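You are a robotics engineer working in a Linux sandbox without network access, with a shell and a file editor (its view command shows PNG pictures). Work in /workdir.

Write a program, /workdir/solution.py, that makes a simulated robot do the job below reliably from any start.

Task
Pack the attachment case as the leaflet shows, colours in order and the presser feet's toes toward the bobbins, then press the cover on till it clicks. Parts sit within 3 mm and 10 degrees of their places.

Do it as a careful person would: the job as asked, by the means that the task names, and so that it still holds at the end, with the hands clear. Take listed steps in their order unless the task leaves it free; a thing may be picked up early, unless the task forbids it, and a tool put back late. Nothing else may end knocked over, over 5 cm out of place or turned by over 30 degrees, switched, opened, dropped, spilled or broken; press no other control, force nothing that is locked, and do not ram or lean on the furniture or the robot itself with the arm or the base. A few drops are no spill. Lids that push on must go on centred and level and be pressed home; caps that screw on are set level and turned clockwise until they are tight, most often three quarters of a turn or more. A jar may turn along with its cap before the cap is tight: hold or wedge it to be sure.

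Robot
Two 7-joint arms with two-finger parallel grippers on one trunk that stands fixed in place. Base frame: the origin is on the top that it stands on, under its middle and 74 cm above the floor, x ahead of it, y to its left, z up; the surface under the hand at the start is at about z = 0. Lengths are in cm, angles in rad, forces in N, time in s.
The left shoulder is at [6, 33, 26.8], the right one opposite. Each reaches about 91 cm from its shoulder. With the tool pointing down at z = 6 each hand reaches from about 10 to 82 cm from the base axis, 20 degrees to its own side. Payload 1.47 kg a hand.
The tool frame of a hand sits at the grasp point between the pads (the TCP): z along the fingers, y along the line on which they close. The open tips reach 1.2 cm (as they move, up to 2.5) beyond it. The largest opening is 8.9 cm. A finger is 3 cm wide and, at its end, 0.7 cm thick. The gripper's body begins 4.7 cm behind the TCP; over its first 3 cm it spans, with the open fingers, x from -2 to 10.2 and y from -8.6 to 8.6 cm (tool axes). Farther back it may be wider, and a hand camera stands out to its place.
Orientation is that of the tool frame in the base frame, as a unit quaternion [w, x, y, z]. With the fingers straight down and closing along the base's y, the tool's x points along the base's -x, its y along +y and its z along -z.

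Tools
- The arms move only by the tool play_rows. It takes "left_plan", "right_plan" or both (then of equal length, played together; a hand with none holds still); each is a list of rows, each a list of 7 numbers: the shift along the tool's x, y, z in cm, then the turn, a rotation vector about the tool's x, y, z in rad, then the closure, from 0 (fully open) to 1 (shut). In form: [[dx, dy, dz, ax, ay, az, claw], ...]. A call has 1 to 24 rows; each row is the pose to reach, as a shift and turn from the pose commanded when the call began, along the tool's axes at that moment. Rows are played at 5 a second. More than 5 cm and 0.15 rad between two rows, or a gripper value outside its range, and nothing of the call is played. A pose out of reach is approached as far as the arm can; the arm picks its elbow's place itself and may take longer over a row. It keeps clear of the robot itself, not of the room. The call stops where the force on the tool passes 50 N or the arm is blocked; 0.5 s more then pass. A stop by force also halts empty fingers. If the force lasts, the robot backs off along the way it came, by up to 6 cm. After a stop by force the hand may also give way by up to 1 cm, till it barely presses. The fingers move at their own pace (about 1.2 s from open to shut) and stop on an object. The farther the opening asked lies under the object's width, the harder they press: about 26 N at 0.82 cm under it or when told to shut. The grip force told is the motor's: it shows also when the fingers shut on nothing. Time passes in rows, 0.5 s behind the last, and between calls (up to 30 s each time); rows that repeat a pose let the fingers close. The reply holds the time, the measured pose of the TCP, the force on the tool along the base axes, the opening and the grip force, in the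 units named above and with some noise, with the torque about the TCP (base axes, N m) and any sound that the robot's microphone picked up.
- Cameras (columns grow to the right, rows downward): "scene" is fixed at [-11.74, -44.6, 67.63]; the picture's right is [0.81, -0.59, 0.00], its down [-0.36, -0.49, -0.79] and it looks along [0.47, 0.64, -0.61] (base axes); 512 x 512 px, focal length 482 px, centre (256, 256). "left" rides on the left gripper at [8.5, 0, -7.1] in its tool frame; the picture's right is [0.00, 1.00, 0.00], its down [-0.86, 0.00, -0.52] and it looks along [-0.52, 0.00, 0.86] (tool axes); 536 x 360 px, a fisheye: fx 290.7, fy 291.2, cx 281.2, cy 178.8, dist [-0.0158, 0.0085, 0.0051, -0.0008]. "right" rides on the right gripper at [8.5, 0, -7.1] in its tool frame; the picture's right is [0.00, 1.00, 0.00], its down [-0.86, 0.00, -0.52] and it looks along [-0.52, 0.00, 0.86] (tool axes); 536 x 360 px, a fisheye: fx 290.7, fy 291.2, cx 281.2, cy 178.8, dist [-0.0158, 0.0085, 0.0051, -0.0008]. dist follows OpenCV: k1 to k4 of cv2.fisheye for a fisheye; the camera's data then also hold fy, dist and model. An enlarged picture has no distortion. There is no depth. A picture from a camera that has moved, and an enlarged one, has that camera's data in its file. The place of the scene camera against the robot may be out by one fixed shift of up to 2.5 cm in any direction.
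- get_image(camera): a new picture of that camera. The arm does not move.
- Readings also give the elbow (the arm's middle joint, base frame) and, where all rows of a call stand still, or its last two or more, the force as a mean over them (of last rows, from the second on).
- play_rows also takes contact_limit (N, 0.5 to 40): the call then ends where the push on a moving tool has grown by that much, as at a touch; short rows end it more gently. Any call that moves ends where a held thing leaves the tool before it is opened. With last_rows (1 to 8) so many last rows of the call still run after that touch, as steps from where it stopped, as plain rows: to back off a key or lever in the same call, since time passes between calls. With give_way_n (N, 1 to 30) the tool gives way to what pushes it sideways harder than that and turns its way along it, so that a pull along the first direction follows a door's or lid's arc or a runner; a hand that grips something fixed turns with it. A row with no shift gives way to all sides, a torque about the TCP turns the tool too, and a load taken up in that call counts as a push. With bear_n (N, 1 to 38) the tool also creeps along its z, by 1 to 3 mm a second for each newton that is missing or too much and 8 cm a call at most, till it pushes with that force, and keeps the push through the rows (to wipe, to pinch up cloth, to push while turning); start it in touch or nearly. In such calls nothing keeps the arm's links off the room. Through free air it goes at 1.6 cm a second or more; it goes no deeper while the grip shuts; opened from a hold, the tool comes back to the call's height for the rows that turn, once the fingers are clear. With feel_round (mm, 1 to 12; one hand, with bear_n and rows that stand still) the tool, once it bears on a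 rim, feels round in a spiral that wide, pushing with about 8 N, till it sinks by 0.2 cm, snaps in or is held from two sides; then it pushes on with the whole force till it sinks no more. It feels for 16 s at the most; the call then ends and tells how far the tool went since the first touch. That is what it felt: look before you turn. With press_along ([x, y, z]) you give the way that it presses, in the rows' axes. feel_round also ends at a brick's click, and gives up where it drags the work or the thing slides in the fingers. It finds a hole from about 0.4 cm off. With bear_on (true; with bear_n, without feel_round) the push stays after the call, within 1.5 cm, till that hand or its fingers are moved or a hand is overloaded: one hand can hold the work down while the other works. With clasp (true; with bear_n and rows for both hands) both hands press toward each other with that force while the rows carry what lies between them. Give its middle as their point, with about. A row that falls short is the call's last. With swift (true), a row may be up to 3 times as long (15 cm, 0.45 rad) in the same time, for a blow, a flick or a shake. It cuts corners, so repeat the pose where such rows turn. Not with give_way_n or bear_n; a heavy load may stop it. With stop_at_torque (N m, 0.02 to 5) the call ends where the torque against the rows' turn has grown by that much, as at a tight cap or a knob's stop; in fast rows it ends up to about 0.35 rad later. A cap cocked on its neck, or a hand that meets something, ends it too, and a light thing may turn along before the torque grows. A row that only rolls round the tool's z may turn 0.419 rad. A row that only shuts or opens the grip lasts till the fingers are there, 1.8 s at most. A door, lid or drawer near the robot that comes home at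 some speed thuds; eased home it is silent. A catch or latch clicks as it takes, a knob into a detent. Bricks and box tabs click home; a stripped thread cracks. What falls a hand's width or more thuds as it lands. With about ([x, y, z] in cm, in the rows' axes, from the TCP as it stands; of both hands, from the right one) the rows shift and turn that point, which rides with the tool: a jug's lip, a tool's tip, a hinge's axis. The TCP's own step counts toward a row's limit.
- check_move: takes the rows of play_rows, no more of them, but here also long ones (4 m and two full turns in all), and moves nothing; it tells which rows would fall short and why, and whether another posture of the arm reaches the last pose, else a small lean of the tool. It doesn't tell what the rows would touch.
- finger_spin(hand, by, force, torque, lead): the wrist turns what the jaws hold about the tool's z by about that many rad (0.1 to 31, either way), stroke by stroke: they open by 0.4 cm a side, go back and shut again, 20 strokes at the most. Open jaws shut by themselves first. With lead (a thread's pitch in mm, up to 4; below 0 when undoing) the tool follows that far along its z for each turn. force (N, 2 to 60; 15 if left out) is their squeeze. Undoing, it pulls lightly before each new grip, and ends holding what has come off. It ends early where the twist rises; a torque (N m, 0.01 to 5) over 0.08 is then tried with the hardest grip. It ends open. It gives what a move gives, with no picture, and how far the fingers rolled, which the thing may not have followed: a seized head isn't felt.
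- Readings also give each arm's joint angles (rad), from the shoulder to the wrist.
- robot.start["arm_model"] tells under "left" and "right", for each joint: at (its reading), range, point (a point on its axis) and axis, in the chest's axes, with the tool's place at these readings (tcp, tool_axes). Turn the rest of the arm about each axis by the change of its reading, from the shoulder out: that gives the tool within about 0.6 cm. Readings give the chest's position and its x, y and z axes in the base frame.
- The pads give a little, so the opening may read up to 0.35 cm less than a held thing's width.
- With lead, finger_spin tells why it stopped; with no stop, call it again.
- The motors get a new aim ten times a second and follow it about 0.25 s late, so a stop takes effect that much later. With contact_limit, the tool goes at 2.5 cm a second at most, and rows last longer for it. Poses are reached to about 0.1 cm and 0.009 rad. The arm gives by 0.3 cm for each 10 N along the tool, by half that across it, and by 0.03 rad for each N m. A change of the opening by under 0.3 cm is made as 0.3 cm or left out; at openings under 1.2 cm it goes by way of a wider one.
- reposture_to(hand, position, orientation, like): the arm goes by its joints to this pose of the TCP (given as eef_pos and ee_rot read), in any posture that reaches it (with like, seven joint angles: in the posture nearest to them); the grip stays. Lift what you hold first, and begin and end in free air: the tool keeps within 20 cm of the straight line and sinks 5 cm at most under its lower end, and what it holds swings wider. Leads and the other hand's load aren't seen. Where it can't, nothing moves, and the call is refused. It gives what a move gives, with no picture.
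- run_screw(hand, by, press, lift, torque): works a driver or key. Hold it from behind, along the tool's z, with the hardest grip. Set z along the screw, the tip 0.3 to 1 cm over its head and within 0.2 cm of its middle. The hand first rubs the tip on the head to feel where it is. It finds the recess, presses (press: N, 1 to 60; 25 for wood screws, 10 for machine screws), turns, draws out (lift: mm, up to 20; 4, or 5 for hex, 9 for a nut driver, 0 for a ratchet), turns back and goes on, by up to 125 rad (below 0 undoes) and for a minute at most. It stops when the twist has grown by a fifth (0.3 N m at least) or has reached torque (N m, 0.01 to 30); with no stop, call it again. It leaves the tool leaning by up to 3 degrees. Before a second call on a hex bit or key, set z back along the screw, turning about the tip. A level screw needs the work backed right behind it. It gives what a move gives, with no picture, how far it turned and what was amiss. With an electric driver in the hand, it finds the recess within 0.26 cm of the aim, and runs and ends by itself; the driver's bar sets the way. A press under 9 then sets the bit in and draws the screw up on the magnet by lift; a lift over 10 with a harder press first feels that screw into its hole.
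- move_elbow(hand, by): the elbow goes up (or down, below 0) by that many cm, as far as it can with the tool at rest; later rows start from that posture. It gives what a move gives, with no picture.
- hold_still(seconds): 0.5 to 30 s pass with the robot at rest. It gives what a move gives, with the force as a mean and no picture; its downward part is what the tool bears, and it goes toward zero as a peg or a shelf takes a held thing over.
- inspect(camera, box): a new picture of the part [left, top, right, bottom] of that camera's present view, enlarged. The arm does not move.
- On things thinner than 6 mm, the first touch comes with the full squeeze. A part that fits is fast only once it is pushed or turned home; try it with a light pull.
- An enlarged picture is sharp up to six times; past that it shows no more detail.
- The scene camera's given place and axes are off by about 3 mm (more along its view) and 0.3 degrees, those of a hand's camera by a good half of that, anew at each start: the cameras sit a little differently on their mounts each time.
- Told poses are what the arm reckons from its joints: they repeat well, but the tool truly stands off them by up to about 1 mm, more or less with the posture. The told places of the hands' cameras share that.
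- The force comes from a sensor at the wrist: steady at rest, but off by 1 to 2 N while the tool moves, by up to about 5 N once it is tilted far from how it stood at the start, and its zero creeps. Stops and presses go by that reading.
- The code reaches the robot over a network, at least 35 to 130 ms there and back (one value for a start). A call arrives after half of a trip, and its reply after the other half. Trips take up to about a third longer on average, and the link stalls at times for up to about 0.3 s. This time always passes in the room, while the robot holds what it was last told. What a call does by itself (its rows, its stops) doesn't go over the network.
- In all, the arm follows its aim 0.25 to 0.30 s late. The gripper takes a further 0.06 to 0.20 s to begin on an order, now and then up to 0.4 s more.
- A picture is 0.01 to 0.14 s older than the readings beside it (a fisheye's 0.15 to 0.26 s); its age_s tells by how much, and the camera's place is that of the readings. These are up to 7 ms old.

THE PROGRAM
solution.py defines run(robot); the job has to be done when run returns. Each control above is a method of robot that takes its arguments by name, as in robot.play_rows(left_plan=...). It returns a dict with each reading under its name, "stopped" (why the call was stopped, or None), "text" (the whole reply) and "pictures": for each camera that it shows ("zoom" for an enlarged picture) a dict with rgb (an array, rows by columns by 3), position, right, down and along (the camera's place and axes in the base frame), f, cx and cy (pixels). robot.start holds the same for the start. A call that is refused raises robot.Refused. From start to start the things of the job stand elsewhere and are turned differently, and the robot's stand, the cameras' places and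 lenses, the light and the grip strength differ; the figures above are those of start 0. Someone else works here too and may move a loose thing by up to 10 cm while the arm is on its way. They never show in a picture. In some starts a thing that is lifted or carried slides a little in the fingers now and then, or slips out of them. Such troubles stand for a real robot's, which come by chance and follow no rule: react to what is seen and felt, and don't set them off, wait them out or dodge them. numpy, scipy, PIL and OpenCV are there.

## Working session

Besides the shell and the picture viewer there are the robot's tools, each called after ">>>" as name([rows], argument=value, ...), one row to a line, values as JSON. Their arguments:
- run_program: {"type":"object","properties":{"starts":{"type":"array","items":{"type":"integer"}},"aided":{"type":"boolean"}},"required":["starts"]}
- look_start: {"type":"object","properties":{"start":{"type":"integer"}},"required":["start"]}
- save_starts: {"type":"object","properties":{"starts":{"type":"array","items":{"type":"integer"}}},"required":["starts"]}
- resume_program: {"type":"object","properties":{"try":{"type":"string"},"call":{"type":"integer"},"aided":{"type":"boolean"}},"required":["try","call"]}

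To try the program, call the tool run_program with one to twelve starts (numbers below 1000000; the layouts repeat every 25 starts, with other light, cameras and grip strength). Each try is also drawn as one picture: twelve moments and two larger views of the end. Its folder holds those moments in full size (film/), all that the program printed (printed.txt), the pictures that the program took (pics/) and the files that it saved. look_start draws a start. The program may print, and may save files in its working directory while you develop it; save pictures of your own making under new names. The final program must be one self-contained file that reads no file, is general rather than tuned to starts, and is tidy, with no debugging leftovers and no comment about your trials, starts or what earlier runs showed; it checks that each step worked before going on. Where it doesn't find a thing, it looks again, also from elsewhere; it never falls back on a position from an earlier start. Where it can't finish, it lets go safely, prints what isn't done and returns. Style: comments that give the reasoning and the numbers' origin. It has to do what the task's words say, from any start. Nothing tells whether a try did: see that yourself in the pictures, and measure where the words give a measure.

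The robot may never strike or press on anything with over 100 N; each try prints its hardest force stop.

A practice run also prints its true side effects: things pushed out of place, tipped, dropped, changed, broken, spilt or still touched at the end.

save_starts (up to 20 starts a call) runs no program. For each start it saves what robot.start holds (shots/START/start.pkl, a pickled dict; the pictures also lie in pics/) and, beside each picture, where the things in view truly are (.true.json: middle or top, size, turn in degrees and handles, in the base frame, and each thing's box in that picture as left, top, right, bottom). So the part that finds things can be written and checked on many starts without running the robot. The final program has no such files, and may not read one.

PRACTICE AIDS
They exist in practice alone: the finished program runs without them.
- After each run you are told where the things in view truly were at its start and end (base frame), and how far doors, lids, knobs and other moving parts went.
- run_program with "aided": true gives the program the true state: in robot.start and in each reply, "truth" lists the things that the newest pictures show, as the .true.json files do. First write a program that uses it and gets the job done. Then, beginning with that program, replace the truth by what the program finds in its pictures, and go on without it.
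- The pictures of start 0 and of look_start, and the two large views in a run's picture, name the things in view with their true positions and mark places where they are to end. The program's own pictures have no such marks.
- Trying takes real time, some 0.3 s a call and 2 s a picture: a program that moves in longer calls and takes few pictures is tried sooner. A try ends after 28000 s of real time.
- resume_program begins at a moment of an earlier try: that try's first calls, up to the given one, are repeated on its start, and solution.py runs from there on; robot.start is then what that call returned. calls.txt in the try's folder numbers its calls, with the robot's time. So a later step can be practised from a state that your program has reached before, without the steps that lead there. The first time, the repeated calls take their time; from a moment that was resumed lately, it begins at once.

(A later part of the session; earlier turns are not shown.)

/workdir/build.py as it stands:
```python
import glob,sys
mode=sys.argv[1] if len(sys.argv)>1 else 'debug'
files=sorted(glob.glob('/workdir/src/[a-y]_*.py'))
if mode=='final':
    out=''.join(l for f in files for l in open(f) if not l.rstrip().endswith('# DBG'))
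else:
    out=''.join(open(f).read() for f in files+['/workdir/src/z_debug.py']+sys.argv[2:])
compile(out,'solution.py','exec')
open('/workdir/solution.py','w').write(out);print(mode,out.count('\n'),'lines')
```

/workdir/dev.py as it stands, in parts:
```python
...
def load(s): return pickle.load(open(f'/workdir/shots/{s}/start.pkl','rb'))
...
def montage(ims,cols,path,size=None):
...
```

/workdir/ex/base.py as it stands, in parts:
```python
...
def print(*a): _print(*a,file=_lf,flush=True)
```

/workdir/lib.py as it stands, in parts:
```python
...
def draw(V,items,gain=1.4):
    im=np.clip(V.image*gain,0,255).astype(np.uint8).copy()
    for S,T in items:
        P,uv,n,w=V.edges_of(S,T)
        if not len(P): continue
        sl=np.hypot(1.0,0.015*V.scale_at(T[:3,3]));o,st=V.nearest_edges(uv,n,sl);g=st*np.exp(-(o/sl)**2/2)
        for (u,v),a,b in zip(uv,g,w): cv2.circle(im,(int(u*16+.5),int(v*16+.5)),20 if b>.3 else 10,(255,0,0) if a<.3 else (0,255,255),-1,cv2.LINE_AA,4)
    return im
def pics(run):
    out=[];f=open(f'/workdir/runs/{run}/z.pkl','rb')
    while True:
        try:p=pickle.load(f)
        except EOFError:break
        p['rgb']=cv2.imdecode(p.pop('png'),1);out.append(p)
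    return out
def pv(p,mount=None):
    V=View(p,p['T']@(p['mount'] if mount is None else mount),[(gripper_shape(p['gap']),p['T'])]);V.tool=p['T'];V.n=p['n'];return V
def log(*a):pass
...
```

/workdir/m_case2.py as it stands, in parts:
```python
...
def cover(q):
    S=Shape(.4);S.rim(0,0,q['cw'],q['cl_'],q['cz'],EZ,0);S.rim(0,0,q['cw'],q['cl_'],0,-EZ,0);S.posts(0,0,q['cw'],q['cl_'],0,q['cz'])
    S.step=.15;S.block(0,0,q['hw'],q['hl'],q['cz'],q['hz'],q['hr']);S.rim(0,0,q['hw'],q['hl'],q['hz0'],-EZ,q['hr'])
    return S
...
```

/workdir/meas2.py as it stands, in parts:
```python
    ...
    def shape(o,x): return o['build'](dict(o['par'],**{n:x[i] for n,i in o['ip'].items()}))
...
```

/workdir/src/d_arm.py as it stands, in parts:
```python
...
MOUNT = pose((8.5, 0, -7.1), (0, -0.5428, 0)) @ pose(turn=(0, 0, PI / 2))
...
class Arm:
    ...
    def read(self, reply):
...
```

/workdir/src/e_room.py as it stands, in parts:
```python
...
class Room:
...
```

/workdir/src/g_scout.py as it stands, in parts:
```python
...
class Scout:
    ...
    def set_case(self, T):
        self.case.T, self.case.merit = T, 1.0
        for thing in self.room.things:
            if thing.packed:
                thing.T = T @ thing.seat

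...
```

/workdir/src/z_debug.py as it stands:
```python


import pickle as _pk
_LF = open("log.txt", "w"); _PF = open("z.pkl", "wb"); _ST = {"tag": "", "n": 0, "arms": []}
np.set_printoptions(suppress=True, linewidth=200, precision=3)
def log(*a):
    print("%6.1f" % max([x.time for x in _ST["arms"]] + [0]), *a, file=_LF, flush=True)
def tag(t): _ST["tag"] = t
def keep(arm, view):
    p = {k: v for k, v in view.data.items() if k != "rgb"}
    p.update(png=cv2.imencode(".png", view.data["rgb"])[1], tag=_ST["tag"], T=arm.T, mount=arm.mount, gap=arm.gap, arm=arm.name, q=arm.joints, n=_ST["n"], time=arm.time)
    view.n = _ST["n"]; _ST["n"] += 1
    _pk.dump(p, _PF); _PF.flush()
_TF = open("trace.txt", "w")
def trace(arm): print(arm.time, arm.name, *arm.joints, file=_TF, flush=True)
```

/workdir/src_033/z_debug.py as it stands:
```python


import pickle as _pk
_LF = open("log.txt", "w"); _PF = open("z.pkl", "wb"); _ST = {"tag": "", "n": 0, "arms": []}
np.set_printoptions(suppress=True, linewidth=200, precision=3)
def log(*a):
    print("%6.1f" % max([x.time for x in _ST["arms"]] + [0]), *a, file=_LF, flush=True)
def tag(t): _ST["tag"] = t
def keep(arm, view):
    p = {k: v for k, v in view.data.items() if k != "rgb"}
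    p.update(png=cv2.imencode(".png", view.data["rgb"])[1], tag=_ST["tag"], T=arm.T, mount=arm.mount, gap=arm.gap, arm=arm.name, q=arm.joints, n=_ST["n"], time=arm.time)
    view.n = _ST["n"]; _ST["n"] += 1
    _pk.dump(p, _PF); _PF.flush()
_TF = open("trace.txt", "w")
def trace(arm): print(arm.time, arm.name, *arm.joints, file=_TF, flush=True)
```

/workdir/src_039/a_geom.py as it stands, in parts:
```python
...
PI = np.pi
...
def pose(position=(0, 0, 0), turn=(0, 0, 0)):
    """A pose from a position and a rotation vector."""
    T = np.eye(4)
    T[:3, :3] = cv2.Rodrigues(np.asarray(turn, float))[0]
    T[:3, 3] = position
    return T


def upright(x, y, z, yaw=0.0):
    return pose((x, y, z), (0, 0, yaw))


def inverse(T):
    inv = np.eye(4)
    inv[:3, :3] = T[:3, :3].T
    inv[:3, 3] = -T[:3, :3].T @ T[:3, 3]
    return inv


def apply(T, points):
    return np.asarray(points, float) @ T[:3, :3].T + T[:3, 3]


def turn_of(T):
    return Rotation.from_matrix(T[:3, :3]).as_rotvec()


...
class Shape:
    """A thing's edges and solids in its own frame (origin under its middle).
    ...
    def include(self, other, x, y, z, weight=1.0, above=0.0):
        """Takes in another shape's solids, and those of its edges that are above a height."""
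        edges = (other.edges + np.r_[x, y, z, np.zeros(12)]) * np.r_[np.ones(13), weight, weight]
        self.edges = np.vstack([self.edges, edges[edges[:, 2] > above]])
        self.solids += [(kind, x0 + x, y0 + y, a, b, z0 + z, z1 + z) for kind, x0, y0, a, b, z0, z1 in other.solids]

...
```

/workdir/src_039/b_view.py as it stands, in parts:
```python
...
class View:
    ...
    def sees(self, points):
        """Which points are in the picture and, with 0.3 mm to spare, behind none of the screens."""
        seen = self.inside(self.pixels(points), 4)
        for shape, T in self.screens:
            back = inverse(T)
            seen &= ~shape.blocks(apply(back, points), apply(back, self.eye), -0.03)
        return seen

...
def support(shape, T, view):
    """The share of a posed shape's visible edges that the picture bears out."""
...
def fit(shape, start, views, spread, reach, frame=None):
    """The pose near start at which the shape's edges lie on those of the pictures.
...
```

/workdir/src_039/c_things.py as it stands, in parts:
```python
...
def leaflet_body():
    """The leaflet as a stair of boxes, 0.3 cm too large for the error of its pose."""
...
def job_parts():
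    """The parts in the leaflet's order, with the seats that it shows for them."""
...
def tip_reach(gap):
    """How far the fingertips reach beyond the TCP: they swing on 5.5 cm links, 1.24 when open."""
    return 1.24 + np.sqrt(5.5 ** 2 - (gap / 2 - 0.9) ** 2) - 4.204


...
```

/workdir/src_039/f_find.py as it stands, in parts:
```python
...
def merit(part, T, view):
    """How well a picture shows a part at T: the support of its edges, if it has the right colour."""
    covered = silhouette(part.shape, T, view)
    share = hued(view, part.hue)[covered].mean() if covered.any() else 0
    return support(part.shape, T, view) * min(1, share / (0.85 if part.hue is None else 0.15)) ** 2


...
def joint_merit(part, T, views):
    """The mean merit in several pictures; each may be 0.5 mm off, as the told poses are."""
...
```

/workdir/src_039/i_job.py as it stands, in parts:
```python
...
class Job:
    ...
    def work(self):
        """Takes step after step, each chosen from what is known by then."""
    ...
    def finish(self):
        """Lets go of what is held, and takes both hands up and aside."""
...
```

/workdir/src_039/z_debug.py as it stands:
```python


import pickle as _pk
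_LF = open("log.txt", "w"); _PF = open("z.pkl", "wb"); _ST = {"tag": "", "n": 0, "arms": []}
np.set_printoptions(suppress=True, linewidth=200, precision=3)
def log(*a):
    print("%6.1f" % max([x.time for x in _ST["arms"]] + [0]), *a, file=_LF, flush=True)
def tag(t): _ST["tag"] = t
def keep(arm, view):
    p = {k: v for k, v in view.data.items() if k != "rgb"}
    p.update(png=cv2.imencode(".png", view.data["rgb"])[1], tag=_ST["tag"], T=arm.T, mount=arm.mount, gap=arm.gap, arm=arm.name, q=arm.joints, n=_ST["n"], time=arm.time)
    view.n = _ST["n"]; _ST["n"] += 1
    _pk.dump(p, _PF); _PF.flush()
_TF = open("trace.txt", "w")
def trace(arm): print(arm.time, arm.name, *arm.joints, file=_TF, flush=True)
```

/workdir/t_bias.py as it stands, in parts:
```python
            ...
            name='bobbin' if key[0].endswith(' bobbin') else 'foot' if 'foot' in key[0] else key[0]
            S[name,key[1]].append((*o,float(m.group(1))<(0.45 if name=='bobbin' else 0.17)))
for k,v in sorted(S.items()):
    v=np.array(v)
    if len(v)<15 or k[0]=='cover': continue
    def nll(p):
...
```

```bash
cd /workdir && cat > t_held2.py <<'E'
from lib import *
import sys,re,collections
parts={p.name:p for p in job_parts()}; S=collections.defaultdict(list); ims=[]
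for d in sorted(glob.glob('runs/0*')):
    if d[5:8] not in sys.argv[1:] or not os.path.exists(d+'/z.pkl'): continue
    seen=set()
    for p in pics(d[5:]):
        t=p['tag']
        if isinstance(t,tuple) and t[0]=='held' and 'pack' in t[1] and (t[1],t[2].tobytes()) not in seen:
            seen.add((t[1],t[2].tobytes())); part=parts[t[1]]; V=pv(p); T0=p['T']@t[2]; pads=p['T']@pose((0,0,tip_reach(p['gap'])-0.6)); out=[]
            for sp in ((0.15,0.08,0.01,0.004,0.006,0.004),(0.15,0.08,0.15,0.004,0.006,0.004),(0.15,0.08,0.15,0.02,0.05,0.02)):
                T=fit(part.shape,T0,[V],sp,0.08,pads); D=inverse(pads)@T@inverse(T0)@pads; out+=[*D[:3,3],*turn_of(D),support(part.shape,T,V)]
                if len(out)==7 and len(ims)<6 and (len(ims)<4)==(p['gap']>4): ims.append(draw(V,[(part.shape,T)],1.2))
            S[t[1],round(p['gap'])].append(out)
for k,v in S.items():
    v=np.array(v); print(k,len(v)); print(np.median(v,0).reshape(3,7)); print(v.std(0).reshape(3,7))
montage(ims,3,'v.png')
E
python t_held2.py 038 039 040
```

```text
('orange needle pack', 5) 23
[[-0.025 -0.008  0.006  0.     0.005 -0.001  0.864]
 [-0.039 -0.007  0.022  0.     0.002 -0.001  0.879]
 [-0.017 -0.01  -0.007  0.003  0.024 -0.     0.894]]
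[[0.042 0.017 0.006 0.002 0.003 0.002 0.052]
 [0.064 0.022 0.077 0.002 0.002 0.002 0.048]
 [0.062 0.021 0.067 0.005 0.016 0.003 0.052]]
('purple needle pack', 2) 20
[[-0.041 -0.008  0.002 -0.     0.005  0.     0.861]
 [-0.054 -0.007  0.011 -0.     0.004  0.     0.878]
 [-0.038 -0.01  -0.021 -0.001  0.011 -0.001  0.882]]
[[0.04  0.018 0.005 0.001 0.005 0.002 0.044]
 [0.045 0.019 0.036 0.001 0.003 0.002 0.047]
 [0.045 0.016 0.035 0.003 0.005 0.004 0.049]]
('purple needle pack', 5) 2
[[-0.025  0.     0.004  0.001  0.005 -0.     0.78 ]
 [-0.093  0.003  0.066  0.001  0.004 -0.     0.84 ]
 [-0.068  0.001  0.025  0.011  0.026  0.01   0.882]]
[[0.011 0.001 0.003 0.001 0.    0.    0.046]
 [0.044 0.003 0.051 0.001 0.    0.001 0.016]
 [0.044 0.004 0.047 0.004 0.006 0.004 0.014]]
```

View /workdir/v.png

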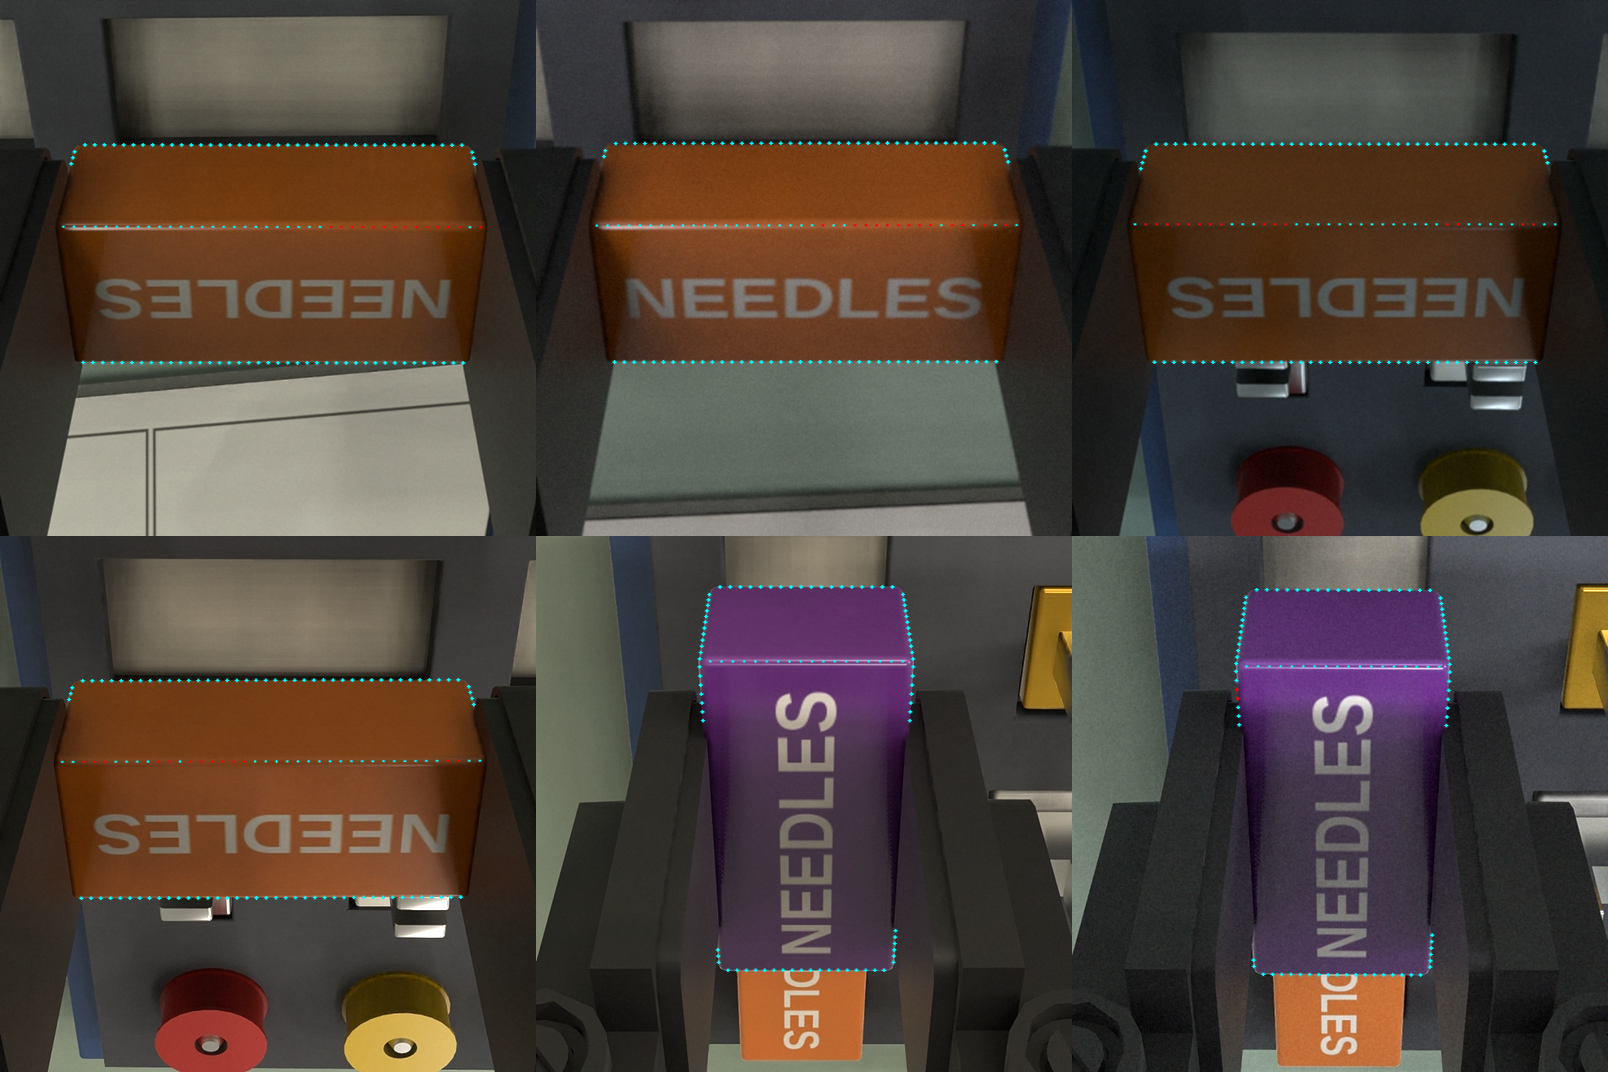

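```bash
cd /workdir && sed -e "s/S\[name,key\[1\]\]/S[name,key[1],round(np.degrees(heading(T))\/90)*90 if 'pack' in name else 0]/" -e "s/len(v)<15/len(v)<8/" t_bias.py > t_bias2.py && python t_bias2.py $(seq -f %03g 26 40) | grep pack
```

```text
('orange needle pack', '4.80', -180) 65 ok 0.57 best offset [-0.085  0.03 ] +- [0.025 0.026] sd,w [0.036 0.102]
('orange needle pack', '4.80', 0) 15 ok 0.87 best offset [0.015 0.042] +- [0.035 0.035] sd,w [0.013 0.086]
('orange needle pack', '4.80', 180) 41 ok 0.44 best offset [-0.02  -0.024] +- [0.023 0.015] sd,w [0.028 0.05 ]
('purple needle pack', '2.20', -90) 53 ok 0.66 best offset [-0.018  0.018] +- [0.013 0.016] sd,w [0.039 0.075]
('purple needle pack', '2.20', 90) 33 ok 0.88 best offset [ 0.017 -0.025] +- [0.03  0.017] sd,w [0.036 0.092]
```

```bash
cd /workdir && grep -E " 8(2[5-9]|3[0-9])\.[0-9] s" runs/039_start703/calls.txt; sed -n '/ survey /,+17p' runs/039_start703/log.txt | cut -c1-160; grep -E "leaflet|mount" runs/039_start703/log.txt | cut -c1-220; ls shots | tr '\n' ' ' | head -c 600
```

```text
540 826.6 s play_rows
541 828.4 s play_rows
542 830.9 s play_rows
543 832.5 s play_rows
544 833.5 s play_rows
545 834.5 s reposture_to
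546 834.7 s check_move
547 839.1 s play_rows
548 839.1 s inspect
  52.2 survey 4 [ -inf -109.] [68.5 53. ] 
   case 1.00 (array([ 31.1 , -11.56,   0.08]), -90) 
   cover 1.00 (array([20.05, 14.59,  0.  ]), 23) 
   red bobbin 0.91 (array([  9.26, -19.51,  -0.  ]), 0) 
   yellow bobbin 0.91 (array([ 36.9 , -36.25,   0.01]), 0) 
   green bobbin 0.85 (array([ 40.78, -55.62,   0.01]), 0) 
   blue bobbin 0.82 (array([ 54.53, -37.02,   0.01]), 0) 
   zip foot 0.70 (array([ 31.64, -38.96,  -0.  ]), -20) 
   gliding foot 0.73 (array([ 22.81, -34.73,   0.  ]), -64) 
   hemming foot 0.80 (array([ 49.64, -34.8 ,  -0.  ]), -122) 
   bobbin case 0.86 (array([ 40.11, -44.53,   0.  ]), -7) 
   bobbin case 0.82 (array([ 19.36, -41.18,  -0.  ]), 99) 
   orange needle pack 0.82 (array([ 33.67, -29.26,  -0.01]), 101) 
   purple needle pack 0.70 (array([18.76, -2.4 , -0.01]), 44) 
   oil bottle 0.79 (array([ 14.65, -21.1 ,  -0.  ]), 0) 
   seam guide 0.69 (array([ 25.64, -51.14,  -0.  ]), 65)
  52.2 clutter 15 (array([  28. , -108.5,    0. ]), array([ 72. , -73.5,  27. ]))
  52.2 == red bobbin [  9.26 -19.51   0.45]
  52.2 leaflet 0.8738479 [43.369 -8.447] -83.07313892408021
  85.8 mount 5 [  0.073  -0.085  -0.134  -0.     -0.001  -0.001  31.011 -11.529   0.01   -1.572] [0.141 0.305 0.706 0.251 0.542 0.426]
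 330.8 mount 5 [ -0.005   0.011   0.02    0.      0.001  -0.003  31.054 -11.465   0.01   -1.565] [0.691 1.258 1.513 0.426 0.764 0.625]
0 1 10 1000 1001 1002 1003 1004 1005 1006 1007 1008 1009 1010 1011 1012 1013 1014 1015 1016 1017 1018 1019 11 12 13 14 15 16 17 18 19 2 20 21 22 23 24 3 4 414 5 500 501 502 503 504 505 506 507 508 509 510 511 512 513 514 515 516 517 518 519 520 521 522 523 525 526 527 528 529 530 531 532 533 534 535 536 537 538 539 540 541 542 543 544 545 546 547 548 549 550 551 552 553 554 555 556 557 558 559 560 561 562 563 564 565 566 567 568 569 570 571 572 573 576 589 6 614 639 664 7 8 9 
```

```bash
cd /workdir && python - <<'E'
from dev import load
import pickle,base64,numpy as np
s=load(3)
am={k:{a:np.asarray(b).tolist() for a,b in v.items()} if isinstance(v,dict) else v for k,v in s['arm_model'].items() if k in('left','right')}
open('x_703.py','w').write('''

def run(robot):
    st = robot.start
    st.setdefault("arm_model", %r)
    st.setdefault("chest position", %r)
    st["pictures"] = {k: robot.get_image(camera=k)["pictures"][k] for k in ("left", "right")}
    job = Job(robot)
    sc, r = job.scout, job.room
    sc.untouched = False
    r.low, r.high = np.array([-np.inf, -109]), np.array([68.5, 53.])
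    r.leaflet = [(leaflet_body(), upright(43.369, -8.447, 0, np.radians(-83.07)))]
    r.bare[:] = True; r.seen[:] = True
    Room.mark_clutter = lambda s: None
    for p in sc.parts[:-1]:
        p.packed, p.merit = True, 1.0
    sc.set_case(upright(31.02, -11.48, 0, -PI / 2))
    sc.cover.T, sc.cover.merit = upright(20.05, 14.59, 0, np.radians(23)), 1.0
    sc.parts[-1].last_seen = np.array([30.806, -18.206, 6.267])
    job.arms[1].mount = MOUNT @ pose((0.073, -0.085, -0.134), (0, -0.001, -0.001)); job.arms[1].calibrated = True
    job.arms[0].parked = True
    job.work()
    job.finish()
    print([p.name for p in job.parts if not p.packed], job.cover.packed)
'''%(am,list(map(float,s['chest position']))))
E
python build.py debug x_703.py
```

```text
debug 2619 lines
```

>>> resume_program(try="039_start703", call=543)

```text
start 703: the program ran to its end; ended at 972 s after 73 calls; force stops 0; side effects: none; picture: runs/041_start703/film.png
truly, at the start (base frame, cm): plastic bobbin middle [9.2, -19.4, 0.5], turned 35.0 degrees; plastic bobbin middle [36.8, -36.1, 0.5], turned 25.0 degrees; plastic bobbin middle [40.6, -55.4, 0.5], turned -89.0 degrees; plastic bobbin middle [54.4, -36.9, 0.5], turned -165.0 degrees; bobbin case middle [19.3, -41.0, 0.7], turned 99.0 degrees; bobbin case middle [40.0, -44.4, 0.7], turned 173.0 degrees; zip foot middle [31.5, -38.8, 1.2], turned -19.0 degrees; gliding foot middle [22.7, -34.6, 1.2], turned -65.0 degrees; hemming foot middle [49.5, -34.7, 1.2], turned -122.0 degrees; needle pack middle [33.6, -29.1, 0.8], turned 101.0 degrees; needle pack middle [18.7, -2.3, 0.8], turned -136.0 degrees; oil bottle middle [14.6, -21.0, 2.1], turned -59.0 degrees; seam guide middle [25.5, -50.9, 0.8],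 turned -115.0 degrees; clear cover middle [20.0, 14.5, 3.5], turned 23.0 degrees; case leaflet middle [52.8, -6.6, 13.3], turned -83.0 degrees; felt washer middle [0.5, -78.2, 1.9], turned -90.0 degrees
truly, at the end (base frame, cm): plastic bobbin middle [26.5, -4.0, 2.1], turned 16.0 degrees; plastic bobbin middle [26.5, -7.6, 2.1], turned 174.0 degrees; plastic bobbin middle [26.5, -11.2, 2.1], turned 1.0 degrees; plastic bobbin middle [26.5, -14.8, 2.1], turned -67.0 degrees; bobbin case middle [30.8, -18.9, 1.9], turned 90.0 degrees; bobbin case middle [26.7, -18.9, 1.9], turned -88.0 degrees; zip foot middle [30.8, -3.8, 2.4], turned -90.0 degrees; gliding foot middle [30.8, -7.4, 2.4], turned -90.0 degrees; hemming foot middle [30.8, -11.0, 2.4], turned -90.0 degrees; needle pack middle [35.4, -5.1, 2.0], turned 90.0 degrees; needle pack middle [35.4, -11.2, 2.0], turned -90.0 degrees; oil bottle middle [35.1, -18.5, 3.3], turned -98.0 degrees; seam guide middle [28.6, -19.3, 2.7], turned -173.0 degrees; clear cover middle [31.0, -11.5, 4.5], turned 90.0 degrees; winder leaflet middle [37.9, -95.0, 13.3], turned -90.0 degrees
[] True
```

```bash
cd /workdir && grep -v -E "rollout|elbow" runs/041_start703/log.txt | cut -c1-220 | head -80
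```

```text
 832.5 == seam guide False
 846.0 in seat seam guide 0 0.53 0.30
 852.4 case fit 3 0.78 [ 30.951 -11.494   0.006] [-0.     0.     0.001]
 852.4 speck [ 29.   -18.     2.17] seam guide 0.25 seam guide 0.40
 852.4 speck [35.5  -8.5   2.17] seam guide 0.16 seam guide 0.26
 868.0 in seat seam guide 6 0.10 0.02
 868.0 study seam guide 2 0.22 at [35.931 -8.321  1.976] lean 0.07 lowest 1.05
 884.7 case fit 9 0.71 [ 31.005 -11.472  -0.002] [-0.  0. -0.]
 884.7 speck [ 29.   -20.     2.17] seam guide 0.45 seam guide 0.60
 902.5 in seat seam guide 11 0.67 0.04
 902.5 study seam guide 2 0.67 at [ 30.809 -14.897   2.009] lean 0.00 lowest 1.20
 902.5 == cover [20.05 14.59  3.5 ]
 925.8 case fit 13 0.75 [ 31.032 -11.526   0.007] [-0.     0.    -0.002]
 925.8 in seat red bobbin 13 1.05 0.02
 925.8 in seat yellow bobbin 13 1.04 0.04
 925.8 in seat green bobbin 13 1.04 0.02
 925.8 in seat blue bobbin 13 1.02 0.05
 925.8 in seat zip foot 13 0.87 0.02
 925.8 in seat gliding foot 13 0.84 0.06
 925.8 in seat hemming foot 13 0.96 0.05
 925.8 in seat bobbin case 13 0.88 0.04
 925.8 in seat bobbin case 13 0.88 0.06
 925.8 in seat orange needle pack 13 1.02 0.03
 925.8 in seat purple needle pack 13 0.97 0.08
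 925.8 in seat oil bottle 13 0.97 0.07
 925.8 in seat seam guide 13 0.41 0.40
 934.2 case fit 14 0.69 [ 30.997 -11.549   0.018] [-0.  0.  0.]
 934.2 in seat seam guide 14 0.64 0.15
 934.2 == cover [20.05 14.59  3.5 ]
 937.5 option right cover cost 0.9 w 1.60 1.4 lean 0.00 put 0.00 twists -0.88 0.86 goal [ 31.  -11.5   1. ] 12
 940.9 cover fit 0.83 [19.954 14.455 -0.127] [ 0.003 -0.002  0.393]
 946.6 gripped 1.6 [-0.018 -0.013 -0.042] [-0.2  0.2  0.3]
 946.6 carry 16 top 7.5
 950.8 case fit 16 0.58 [ 31.01  -11.507   0.005] [-0.  0. -0.]
 950.8 held fit 16 0.65 [ 0.103  0.003 -0.011] [-0.004  0.001  0.002]
 957.0 probe cover short 0.01 side [0.015 0.006] [-0.3  0.8 -0.3]
 959.9 right STOP stopped in row 11 (right hand): the force on the tool changed by as much as was asked; the commanded pose now lies on the row's line, as far along as the tool got HEARD snap at [ 31.   -11.55   8.63] ga
 959.9 press 28 [ 31.   -11.55   8.63] [-0.9  0.9 -2.4] snap stopped in row 11 (right hand): the force on the tool changed by as much as was asked; the commanded pose now lies on the row's line, as far along as the tool 
 971.5 parked right [ 27.59 -66.64  36.04] -1.0
```

```bash
cd /workdir && cat > t_041.py <<'E'
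from lib import *
P=pics('041_start703'); parts=job_parts(); g=parts[-1]; C=upright(31.005,-11.48,0,-PI/2)
ims=[]
for i in (0,1,10,11,12,14):
    V=pv(P[i]); T=fit(g.shape,C@g.seat,[V],(0.06,0.06,0.02,0.005,0.005,0.03),0.1); print(i,P[i]['tag'][:2],merit(g,T,V))
    ims.append(draw(V,[(g.shape,T)],1.4))
montage(ims,3,'v.png')
E
python t_041.py; grep -h "in seat" runs/03[3-9]*/log.txt runs/040*/log.txt | awk '{n=$4" "$5; s=$(NF-1); o=$NF; print n, s, o}' | python -c "
import sys,collections,numpy as np
S=collections.defaultdict(list)
for l in sys.stdin:
    w=l.split(); S[' '.join(w[:2])].append(float(w[-2]))
for k,v in S.items(): print(k,len(v),np.sort(v)[:14],np.median(v))
"
```

```text
0  0.35178022940366444
1  0.46894584172481546
10 ('speck', array([ 29.  , -20.  ,   2.17])) 0.5759153452268304
11 ('study', 'seam guide') 0.8913559562270927
12 ('study', 'seam guide') 0.50214295952344
14 re 0.4946426605620936
red bobbin 58 [0.93 0.94 0.95 0.96 0.97 0.97 0.97 0.97 0.97 0.98 0.98 0.98 0.98 0.98] 1.0
yellow bobbin 64 [0.08 0.08 0.08 0.08 0.94 0.95 0.96 0.97 0.97 0.98 0.98 0.98 0.99 0.99] 1.005
green bobbin 58 [0.81 0.84 0.87 0.87 0.88 0.89 0.9  0.9  0.9  0.91 0.91 0.91 0.91 0.92] 0.955
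blue bobbin 58 [0.92 0.92 0.93 0.93 0.94 0.95 0.95 0.95 0.95 0.95 0.95 0.96 0.96 0.96] 0.97
zip foot 57 [0.72 0.76 0.78 0.78 0.78 0.79 0.79 0.81 0.82 0.82 0.83 0.87 0.87 0.88] 0.93
gliding foot 59 [0.25 0.8  0.81 0.81 0.81 0.82 0.82 0.82 0.83 0.83 0.84 0.84 0.85 0.86] 0.92
hemming foot 59 [0.08 0.79 0.8  0.82 0.84 0.84 0.85 0.85 0.85 0.86 0.86 0.87 0.87 0.88] 0.94
bobbin case 117 [0.75 0.77 0.79 0.79 0.8  0.8  0.8  0.81 0.81 0.82 0.82 0.83 0.83 0.83] 0.89
orange needle 58 [0.99 1.01 1.01 1.01 1.01 1.01 1.02 1.02 1.02 1.02 1.02 1.02 1.02 1.02] 1.04
purple needle 60 [0.89 0.91 0.91 0.92 0.92 0.93 0.94 0.94 0.95 0.95 0.95 0.96 0.96 0.96] 0.995
oil bottle 58 [0.2  0.21 0.92 0.92 0.93 0.93 0.93 0.94 0.94 0.95 0.95 0.95 0.96 0.97] 0.99
seam guide 61 [0.48 0.49 0.5  0.5  0.6  0.67 0.69 0.71 0.74 0.74 0.75 0.77 0.79 0.8 ] 0.87
```

View /workdir/v.png

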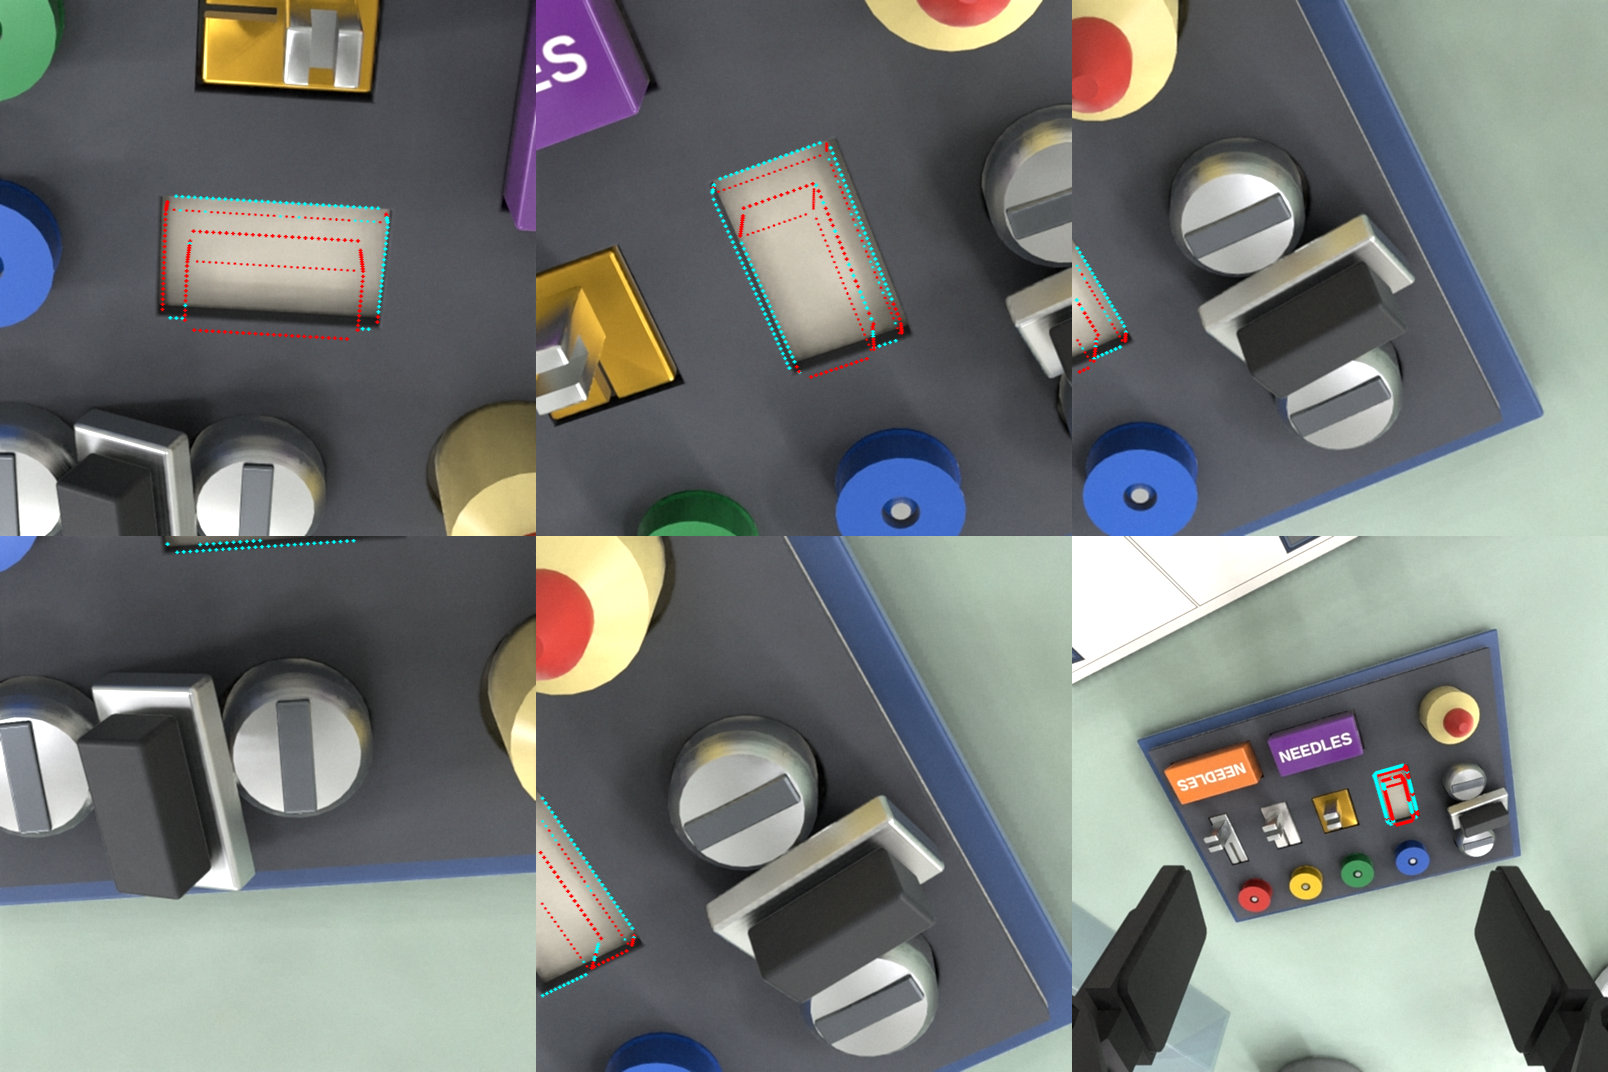

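```bash
cd /workdir && sed -n '/^class Shape/,$p' src/a_geom.py
```

```text
class Shape:
    """A thing's edges and solids in its own frame (origin under its middle).

    Each edge sample holds its point, its direction, the normals of the two
    faces that meet there, the radius it is rounded with, and two weights:
    for when it shows as an outline (one face in view) and as a crease (both).
    """

    def __init__(self, step):
        self.step = step
        self.edges = np.zeros((0, 15))
        self.solids = []

    def _add(self, point, along, face_a, face_b, radius, shows):
        n = len(point)
        columns = [np.broadcast_to(v, (n, 3)) for v in (point, along, face_a, face_b)]
        self.edges = np.vstack([self.edges, np.hstack(columns + [np.tile([radius, *shows], (n, 1))])])

    def line(self, a, b, face_a, face_b, radius=0.0, shows=SOFT):
        a, b = np.array(a, float), np.array(b, float)
        length = norm(b - a)
        # The ends are left out: corners are blunt and confuse the edge search.
        trim = min(radius + 0.4 * self.step, length / 2) / length
        t = np.linspace(trim, 1 - trim, max(2, round(length / self.step)))
        axis = a + t[:, None] * (b - a) - radius * (np.array(face_a) + face_b)
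        self._add(axis, (b - a) / length, face_a, face_b, radius, shows)

    def rim(self, x, y, w, l, z, face, radius=0.0, hole=False, shows=SOFT):
        """The four level edges of a rectangle whose level face looks along face."""
        for out, side, a, b in ((EX, EY, w, l), (EY, EX, l, w)):
            for sign in (-1, 1):
                middle = np.array([x, y, z]) + sign * out * a / 2
                wall = -sign * out if hole else sign * out
                self.line(middle - side * b / 2, middle + side * b / 2, wall, face, radius, shows)

    def posts(self, x, y, w, l, z0, z1, radius=0.0):
        for i in (-1, 1):
            for j in (-1, 1):
                corner = (x + i * w / 2, y + j * l / 2)
                self.line((*corner, z0), (*corner, z1), i * EX, j * EY, radius)

    def block(self, x, y, w, l, z0, z1, radius=0.0):
        """A box; one that starts above z = 0 stands on another and has no lower rim."""
        self.rim(x, y, w, l, z1, EZ, radius)
        if z0 == 0:
            self.rim(x, y, w, l, z0, -EZ, radius)
        self.posts(x, y, w, l, z0, z1, radius)
        self.box(x, y, w, l, z0, z1)

    def ring(self, x, y, r, z, face_a, face_b, shows=SHARP):
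        """A level circle; its faces are given as (outward, upward)."""
        n = max(10, round(2 * PI * r / self.step))
        angle = np.arange(n) * 2 * PI / n
        out = np.stack([np.cos(angle), np.sin(angle), 0 * angle], 1)
        faces = [unit(out * f[0] + EZ * f[1]) for f in (face_a, face_b)]
        self._add(out * r + (x, y, z), np.cross(EZ, out), *faces, 0.0, shows)

    def cone(self, x, y, r0, r1, z0, z1):
        self.solids.append(("cone", x, y, r0, r1, z0, z1))

    def box(self, x, y, w, l, z0, z1):
        self.solids.append(("box", x, y, w / 2, l / 2, z0, z1))

    def lathe(self, *profile):
        """A turned body from (radius, height, weights of that ring), bottom to top."""
        pairs = list(zip(profile, profile[1:]))
        faces = [(0, -1)] + [(b[1] - a[1], a[0] - b[0]) for a, b in pairs] + [(0, 1)]
        for i, (r, z, shows) in enumerate(profile):
            self.ring(0, 0, r, z, faces[i], faces[i + 1], shows)
        for a, b in pairs:
            self.cone(0, 0, a[0], b[0], a[1], b[1])

    def include(self, other, x, y, z, weight=1.0, above=0.0):
        """Takes in another shape's solids, and those of its edges that are above a height."""
        edges = (other.edges + np.r_[x, y, z, np.zeros(12)]) * np.r_[np.ones(13), weight, weight]
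        self.edges = np.vstack([self.edges, edges[edges[:, 2] > above]])
        self.solids += [(kind, x0 + x, y0 + y, a, b, z0 + z, z1 + z) for kind, x0, y0, a, b, z0, z1 in other.solids]

    def corners(self):
        """For each solid, points whose convex hull it is."""
        square = np.array([(-1, -1), (-1, 1), (1, 1), (1, -1)])
        circle = np.array([(np.cos(a), np.sin(a)) for a in np.arange(16) * PI / 8])
        for kind, x, y, a, b, z0, z1 in self.solids:
            ends = (square * (a, b),) * 2 if kind == "box" else (circle * a, circle * b)
            yield np.vstack([np.c_[end + (x, y), np.full(len(end), z)] for end, z in zip(ends, (z0, z1))])

    @cached_property
    def hull(self):
        return np.vstack(list(self.corners()))

    @cached_property
    def bounds(self):
        return self.hull.min(0), self.hull.max(0)

    def lowest(self, T):
        return apply(T, self.hull)[:, 2].min()

    def skin(self, step):
        """Points about step apart on the solids' surfaces."""
        points = []
        for kind, x, y, a, b, z0, z1 in self.solids:
            spread = [np.linspace(-1, 1, int(size / step) + 2) for size in (2 * a, 2 * b, z1 - z0)]
            if kind == "box":
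                grid = np.stack(np.meshgrid(*spread), -1).reshape(-1, 3)
                grid = grid[abs(grid).max(1) > 0.999] * (a, b, 1)
            else:
                angle, t = (v.ravel() for v in np.meshgrid(np.arange(0, 2 * PI, step / max(a, b)), spread[2]))
                r = a + (b - a) * (t + 1) / 2
                grid = np.c_[r * np.cos(angle), r * np.sin(angle), t]
            points.append(grid * (1, 1, (z1 - z0) / 2) + (x, y, (z0 + z1) / 2))
        return np.vstack(points)

    def distance(self, points):
        """Distance of points from the solids, below 0 inside."""
        best = np.full(points.shape[:-1], np.inf)
        for kind, x, y, a, b, z0, z1 in self.solids:
            dx, dy, z = points[..., 0] - x, points[..., 1] - y, points[..., 2]
            gaps = [abs(z - (z0 + z1) / 2) - (z1 - z0) / 2]
            if kind == "box":
                gaps += [abs(dx) - a, abs(dy) - b]
            else:
                gaps.append(np.hypot(dx, dy) - a - (b - a) * np.clip((z - z0) / (z1 - z0), 0, 1))
            outside = np.sqrt(sum(np.maximum(g, 0) ** 2 for g in gaps))
            best = np.minimum(best, outside + np.minimum(np.maximum.reduce(gaps), 0))
        return best

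    def outline(self, eye):
        """Points, directions and weights of all edges as seen from eye; hidden ones weigh 0."""
        point, along, face_a, face_b = (self.edges[:, i:i + 3] for i in (0, 3, 6, 9))
        radius, as_outline, as_crease = self.edges[:, 12:].T
        sight = unit(eye - point)
        front_a, front_b = (face_a * sight).sum(1) > 0, (face_b * sight).sum(1) > 0
        crease = front_a & front_b
        # A rounded outline lies where the sight grazes it.
        graze = unit(np.cross(along, sight))
        graze *= np.sign((graze * (face_a + face_b)).sum(1))[:, None]
        point = point + radius[:, None] * np.where(crease[:, None], unit(face_a + face_b), graze)
        weight = crease * as_crease + (front_a ^ front_b) * as_outline
        # The solids have sharp corners, so sight lines start from just outside them.
        start = point + 0.6 * radius[:, None] * (face_a + face_b)
        for flank, way, shows in self._flanks(eye):
            point, start, along = np.vstack([point, flank]), np.vstack([start, flank]), np.vstack([along, way])
            weight = np.append(weight, np.full(len(flank), shows))
        return point, along, weight * ~self.blocks(start, eye, 0.012)

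    def _flanks(self, eye):
        """The two straight outlines of each cone: where the sight is tangent to it."""
        for kind, x, y, r0, r1, z0, z1 in self.solids:
            if kind == "cone":
                t = np.linspace(0.1, 0.9, max(2, round((z1 - z0) / self.step)))[:, None]
                cosine = (r0 + (r1 - r0) * (eye[2] - z0) / (z1 - z0)) / (np.hypot(eye[0] - x, eye[1] - y) + 1e-9)
                for side in (-1, 1):
                    angle = np.arctan2(eye[1] - y, eye[0] - x) + side * np.arccos(np.clip(cosine, -1, 1))
                    out = np.array([np.cos(angle), np.sin(angle), 0])
                    a, b = out * r0 + (x, y, z0), out * r1 + (x, y, z1)
                    yield a + t * (b - a), np.tile(unit(b - a), (len(t), 1)), float(abs(cosine) < 0.9)

    def blocks(self, points, eye, depth):
        """Whether the sight from each point to the eye runs deeper than depth through a solid."""
        ray = eye - points + 1e-9
        hit = np.zeros(len(points), bool)
        for kind, x, y, a, b, z0, z1 in self.solids:
            half = np.array([*((a, b) if kind == "box" else [max(a, b)] * 2), (z1 - z0) / 2]) - depth
            ends = (np.array([-half, half])[:, None] + (x, y, (z0 + z1) / 2) - points) / ray
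            enter, leave = np.maximum(ends.min(0).max(1), 0), np.minimum(ends.max(0).min(1), 1)
            through = enter < leave
            if kind == "cone":
                p = points[:, None] + ray[:, None] * np.linspace(enter, leave, 9).T[..., None]
                radius = a + (b - a) * (p[..., 2] - z0) / (z1 - z0)
                through &= (np.hypot(p[..., 0] - x, p[..., 1] - y) < radius - depth).any(1)
            hit |= through
        return hit
```

```bash
cd /workdir && cat > t_fill.py <<'E'
from lib import *
import sys,re,collections
parts=job_parts(); grey=[p for p in parts if p.hue is None]; S=collections.defaultdict(list)
def top(part,z):
    s=Shape(1); s.include(part.shape,0,0,0,above=z); return s
TOP={p.name:top(p,0.65) for p in grey}
def seatfit(part,seat,V):
    fits=[(0.08,fit(part.shape,seat,[V],(0.06,0.06,0.02,0.005,0.005,0.03),0.1)),(0,fit(part.shape,seat,[V],(0.2,0.2,0.2,0.1,0.1,0.15),0.2))]
    s,T=max(((b+joint_merit(part,T,[V]),T) for b,T in fits),key=first)
    own=fit(part.shape,T,[V],[0.04]*3+[1e-3]*3,0.06)
    return s,support(TOP[part.name],own,V),support(TOP[part.name],T,V)
for d in sorted(glob.glob('runs/0*')):
    if d[5:8] not in sys.argv[2:] or not os.path.exists(d+'/z.pkl') or d.endswith('039_start703') or int(d.split('start')[1])%2!=int(sys.argv[1]): continue
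    L=open(d+'/log.txt').read()
    C={int(m.group(1)):upright(*map(float,m.group(2).split()),-PI/2+float(m.group(3).split()[2])) for m in re.finditer(r'case fit (\d+) \S+ \[(.*?)\] \[(.*?)\]',L)}
    first_seat=min(C); done=False; after=set()
    for p in pics(d[5:]):
        t=p['tag']
        if isinstance(t,tuple) and t[0]=='after':
            after.add(t[1])
            if t[1] in TOP:
                part=next(q for q in grey if q.name==t[1]); S[t[1],'full after'].append((*seatfit(part,t[2],pv(p)),d[5:],p['n']))
        elif t=='review' and p['n'] in C:
            for part in grey:
                V=pv(p); V.screens+=[(q.body,C[p['n']]@q.seat) for q in parts if q is not part]
                S[part.name,'full review'].append((*seatfit(part,C[p['n']]@part.seat,V),d[5:],p['n']))
        elif (t=='cal' or t[0]=='seat') and p['n'] in C and 'zip foot' not in after and (t=='cal' or 'bobbin' in t[1]):
            for part in grey:
                V=pv(p); T=C[p['n']]@part.seat
                if V.sees(apply(T,part.shape.hull)).mean()>0.95: S[part.name,'empty'].append((*seatfit(part,T,V),d[5:],p['n']))
pickle.dump(dict(S),open('fill%s.pkl'%sys.argv[1],'wb'))
E
time (python t_fill.py 0 036 037 038 039 040 & python t_fill.py 1 036 037 038 039 040; wait)
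python - <<'E'
import pickle,numpy as np
np.set_printoptions(precision=2,suppress=True,linewidth=200)
A,B=(pickle.load(open('/workdir/fill%d.pkl'%i,'rb')) for i in (0,1))
for k in sorted(A):
    v=A[k]+B[k]; a=np.array([x[:3] for x in v]); s=np.sort(a,0); e=s[::-1][:5] if k[1]=='empty' else s[:5]
    print(k,len(v),'score',e[:,0],'top(own)',e[:,1],'top',e[:,2],'med',np.median(a,0))
E
```

```text
('bobbin case', 'empty') 392 score [0.72 0.71 0.71 0.71 0.7 ] top(own) [0.62 0.61 0.6  0.6  0.6 ] top [0.61 0.61 0.6  0.6  0.59] med [0.48 0.28 0.28]
('bobbin case', 'full after') 42 score [0.77 0.79 0.79 0.79 0.79] top(own) [0.78 0.8  0.8  0.8  0.8 ] top [0.75 0.8  0.8  0.8  0.8 ] med [0.84 0.85 0.84]
('bobbin case', 'full review') 54 score [0.69 0.71 0.72 0.73 0.73] top(own) [0.67 0.68 0.69 0.7  0.7 ] top [0.67 0.68 0.69 0.7  0.7 ] med [0.79 0.8  0.8 ]
('gliding foot', 'empty') 233 score [0.72 0.7  0.7  0.68 0.68] top(own) [0.49 0.47 0.47 0.44 0.43] top [0.49 0.47 0.46 0.44 0.43] med [0.54 0.2  0.2 ]
('gliding foot', 'full after') 21 score [0.8  0.82 0.82 0.83 0.83] top(own) [0.76 0.8  0.8  0.8  0.8 ] top [0.76 0.79 0.8  0.8  0.8 ] med [0.87 0.83 0.83]
('gliding foot', 'full review') 27 score [0.81 0.81 0.85 0.85 0.86] top(own) [0.62 0.62 0.63 0.64 0.65] top [0.62 0.62 0.63 0.64 0.65] med [0.88 0.72 0.72]
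('seam guide', 'empty') 196 score [0.78 0.78 0.77 0.76 0.76] top(own) [0.8  0.8  0.79 0.78 0.77] top [0.8  0.79 0.79 0.78 0.77] med [0.66 0.53 0.53]
('seam guide', 'full after') 21 score [0.83 0.85 0.85 0.85 0.85] top(own) [0.76 0.8  0.8  0.8  0.82] top [0.74 0.77 0.78 0.79 0.79] med [0.87 0.86 0.84]
('seam guide', 'full review') 27 score [0.57 0.59 0.63 0.65 0.67] top(own) [0.38 0.39 0.42 0.43 0.49] top [0.39 0.42 0.43 0.44 0.49] med [0.76 0.58 0.58]
('zip foot', 'empty') 222 score [0.68 0.66 0.66 0.66 0.65] top(own) [0.52 0.51 0.51 0.48 0.48] top [0.52 0.51 0.51 0.48 0.48] med [0.52 0.18 0.18]
('zip foot', 'full after') 21 score [0.79 0.79 0.8  0.8  0.8 ] top(own) [0.78 0.8  0.8  0.81 0.81] top [0.78 0.8  0.81 0.81 0.81] med [0.82 0.84 0.84]
('zip foot', 'full review') 27 score [0.76 0.77 0.78 0.79 0.8 ] top(own) [0.49 0.58 0.63 0.67 0.67] top [0.49 0.58 0.63 0.66 0.67] med [0.86 0.75 0.75]
real	1m8.204s
user	2m9.393s
sys	0m4.343s
```

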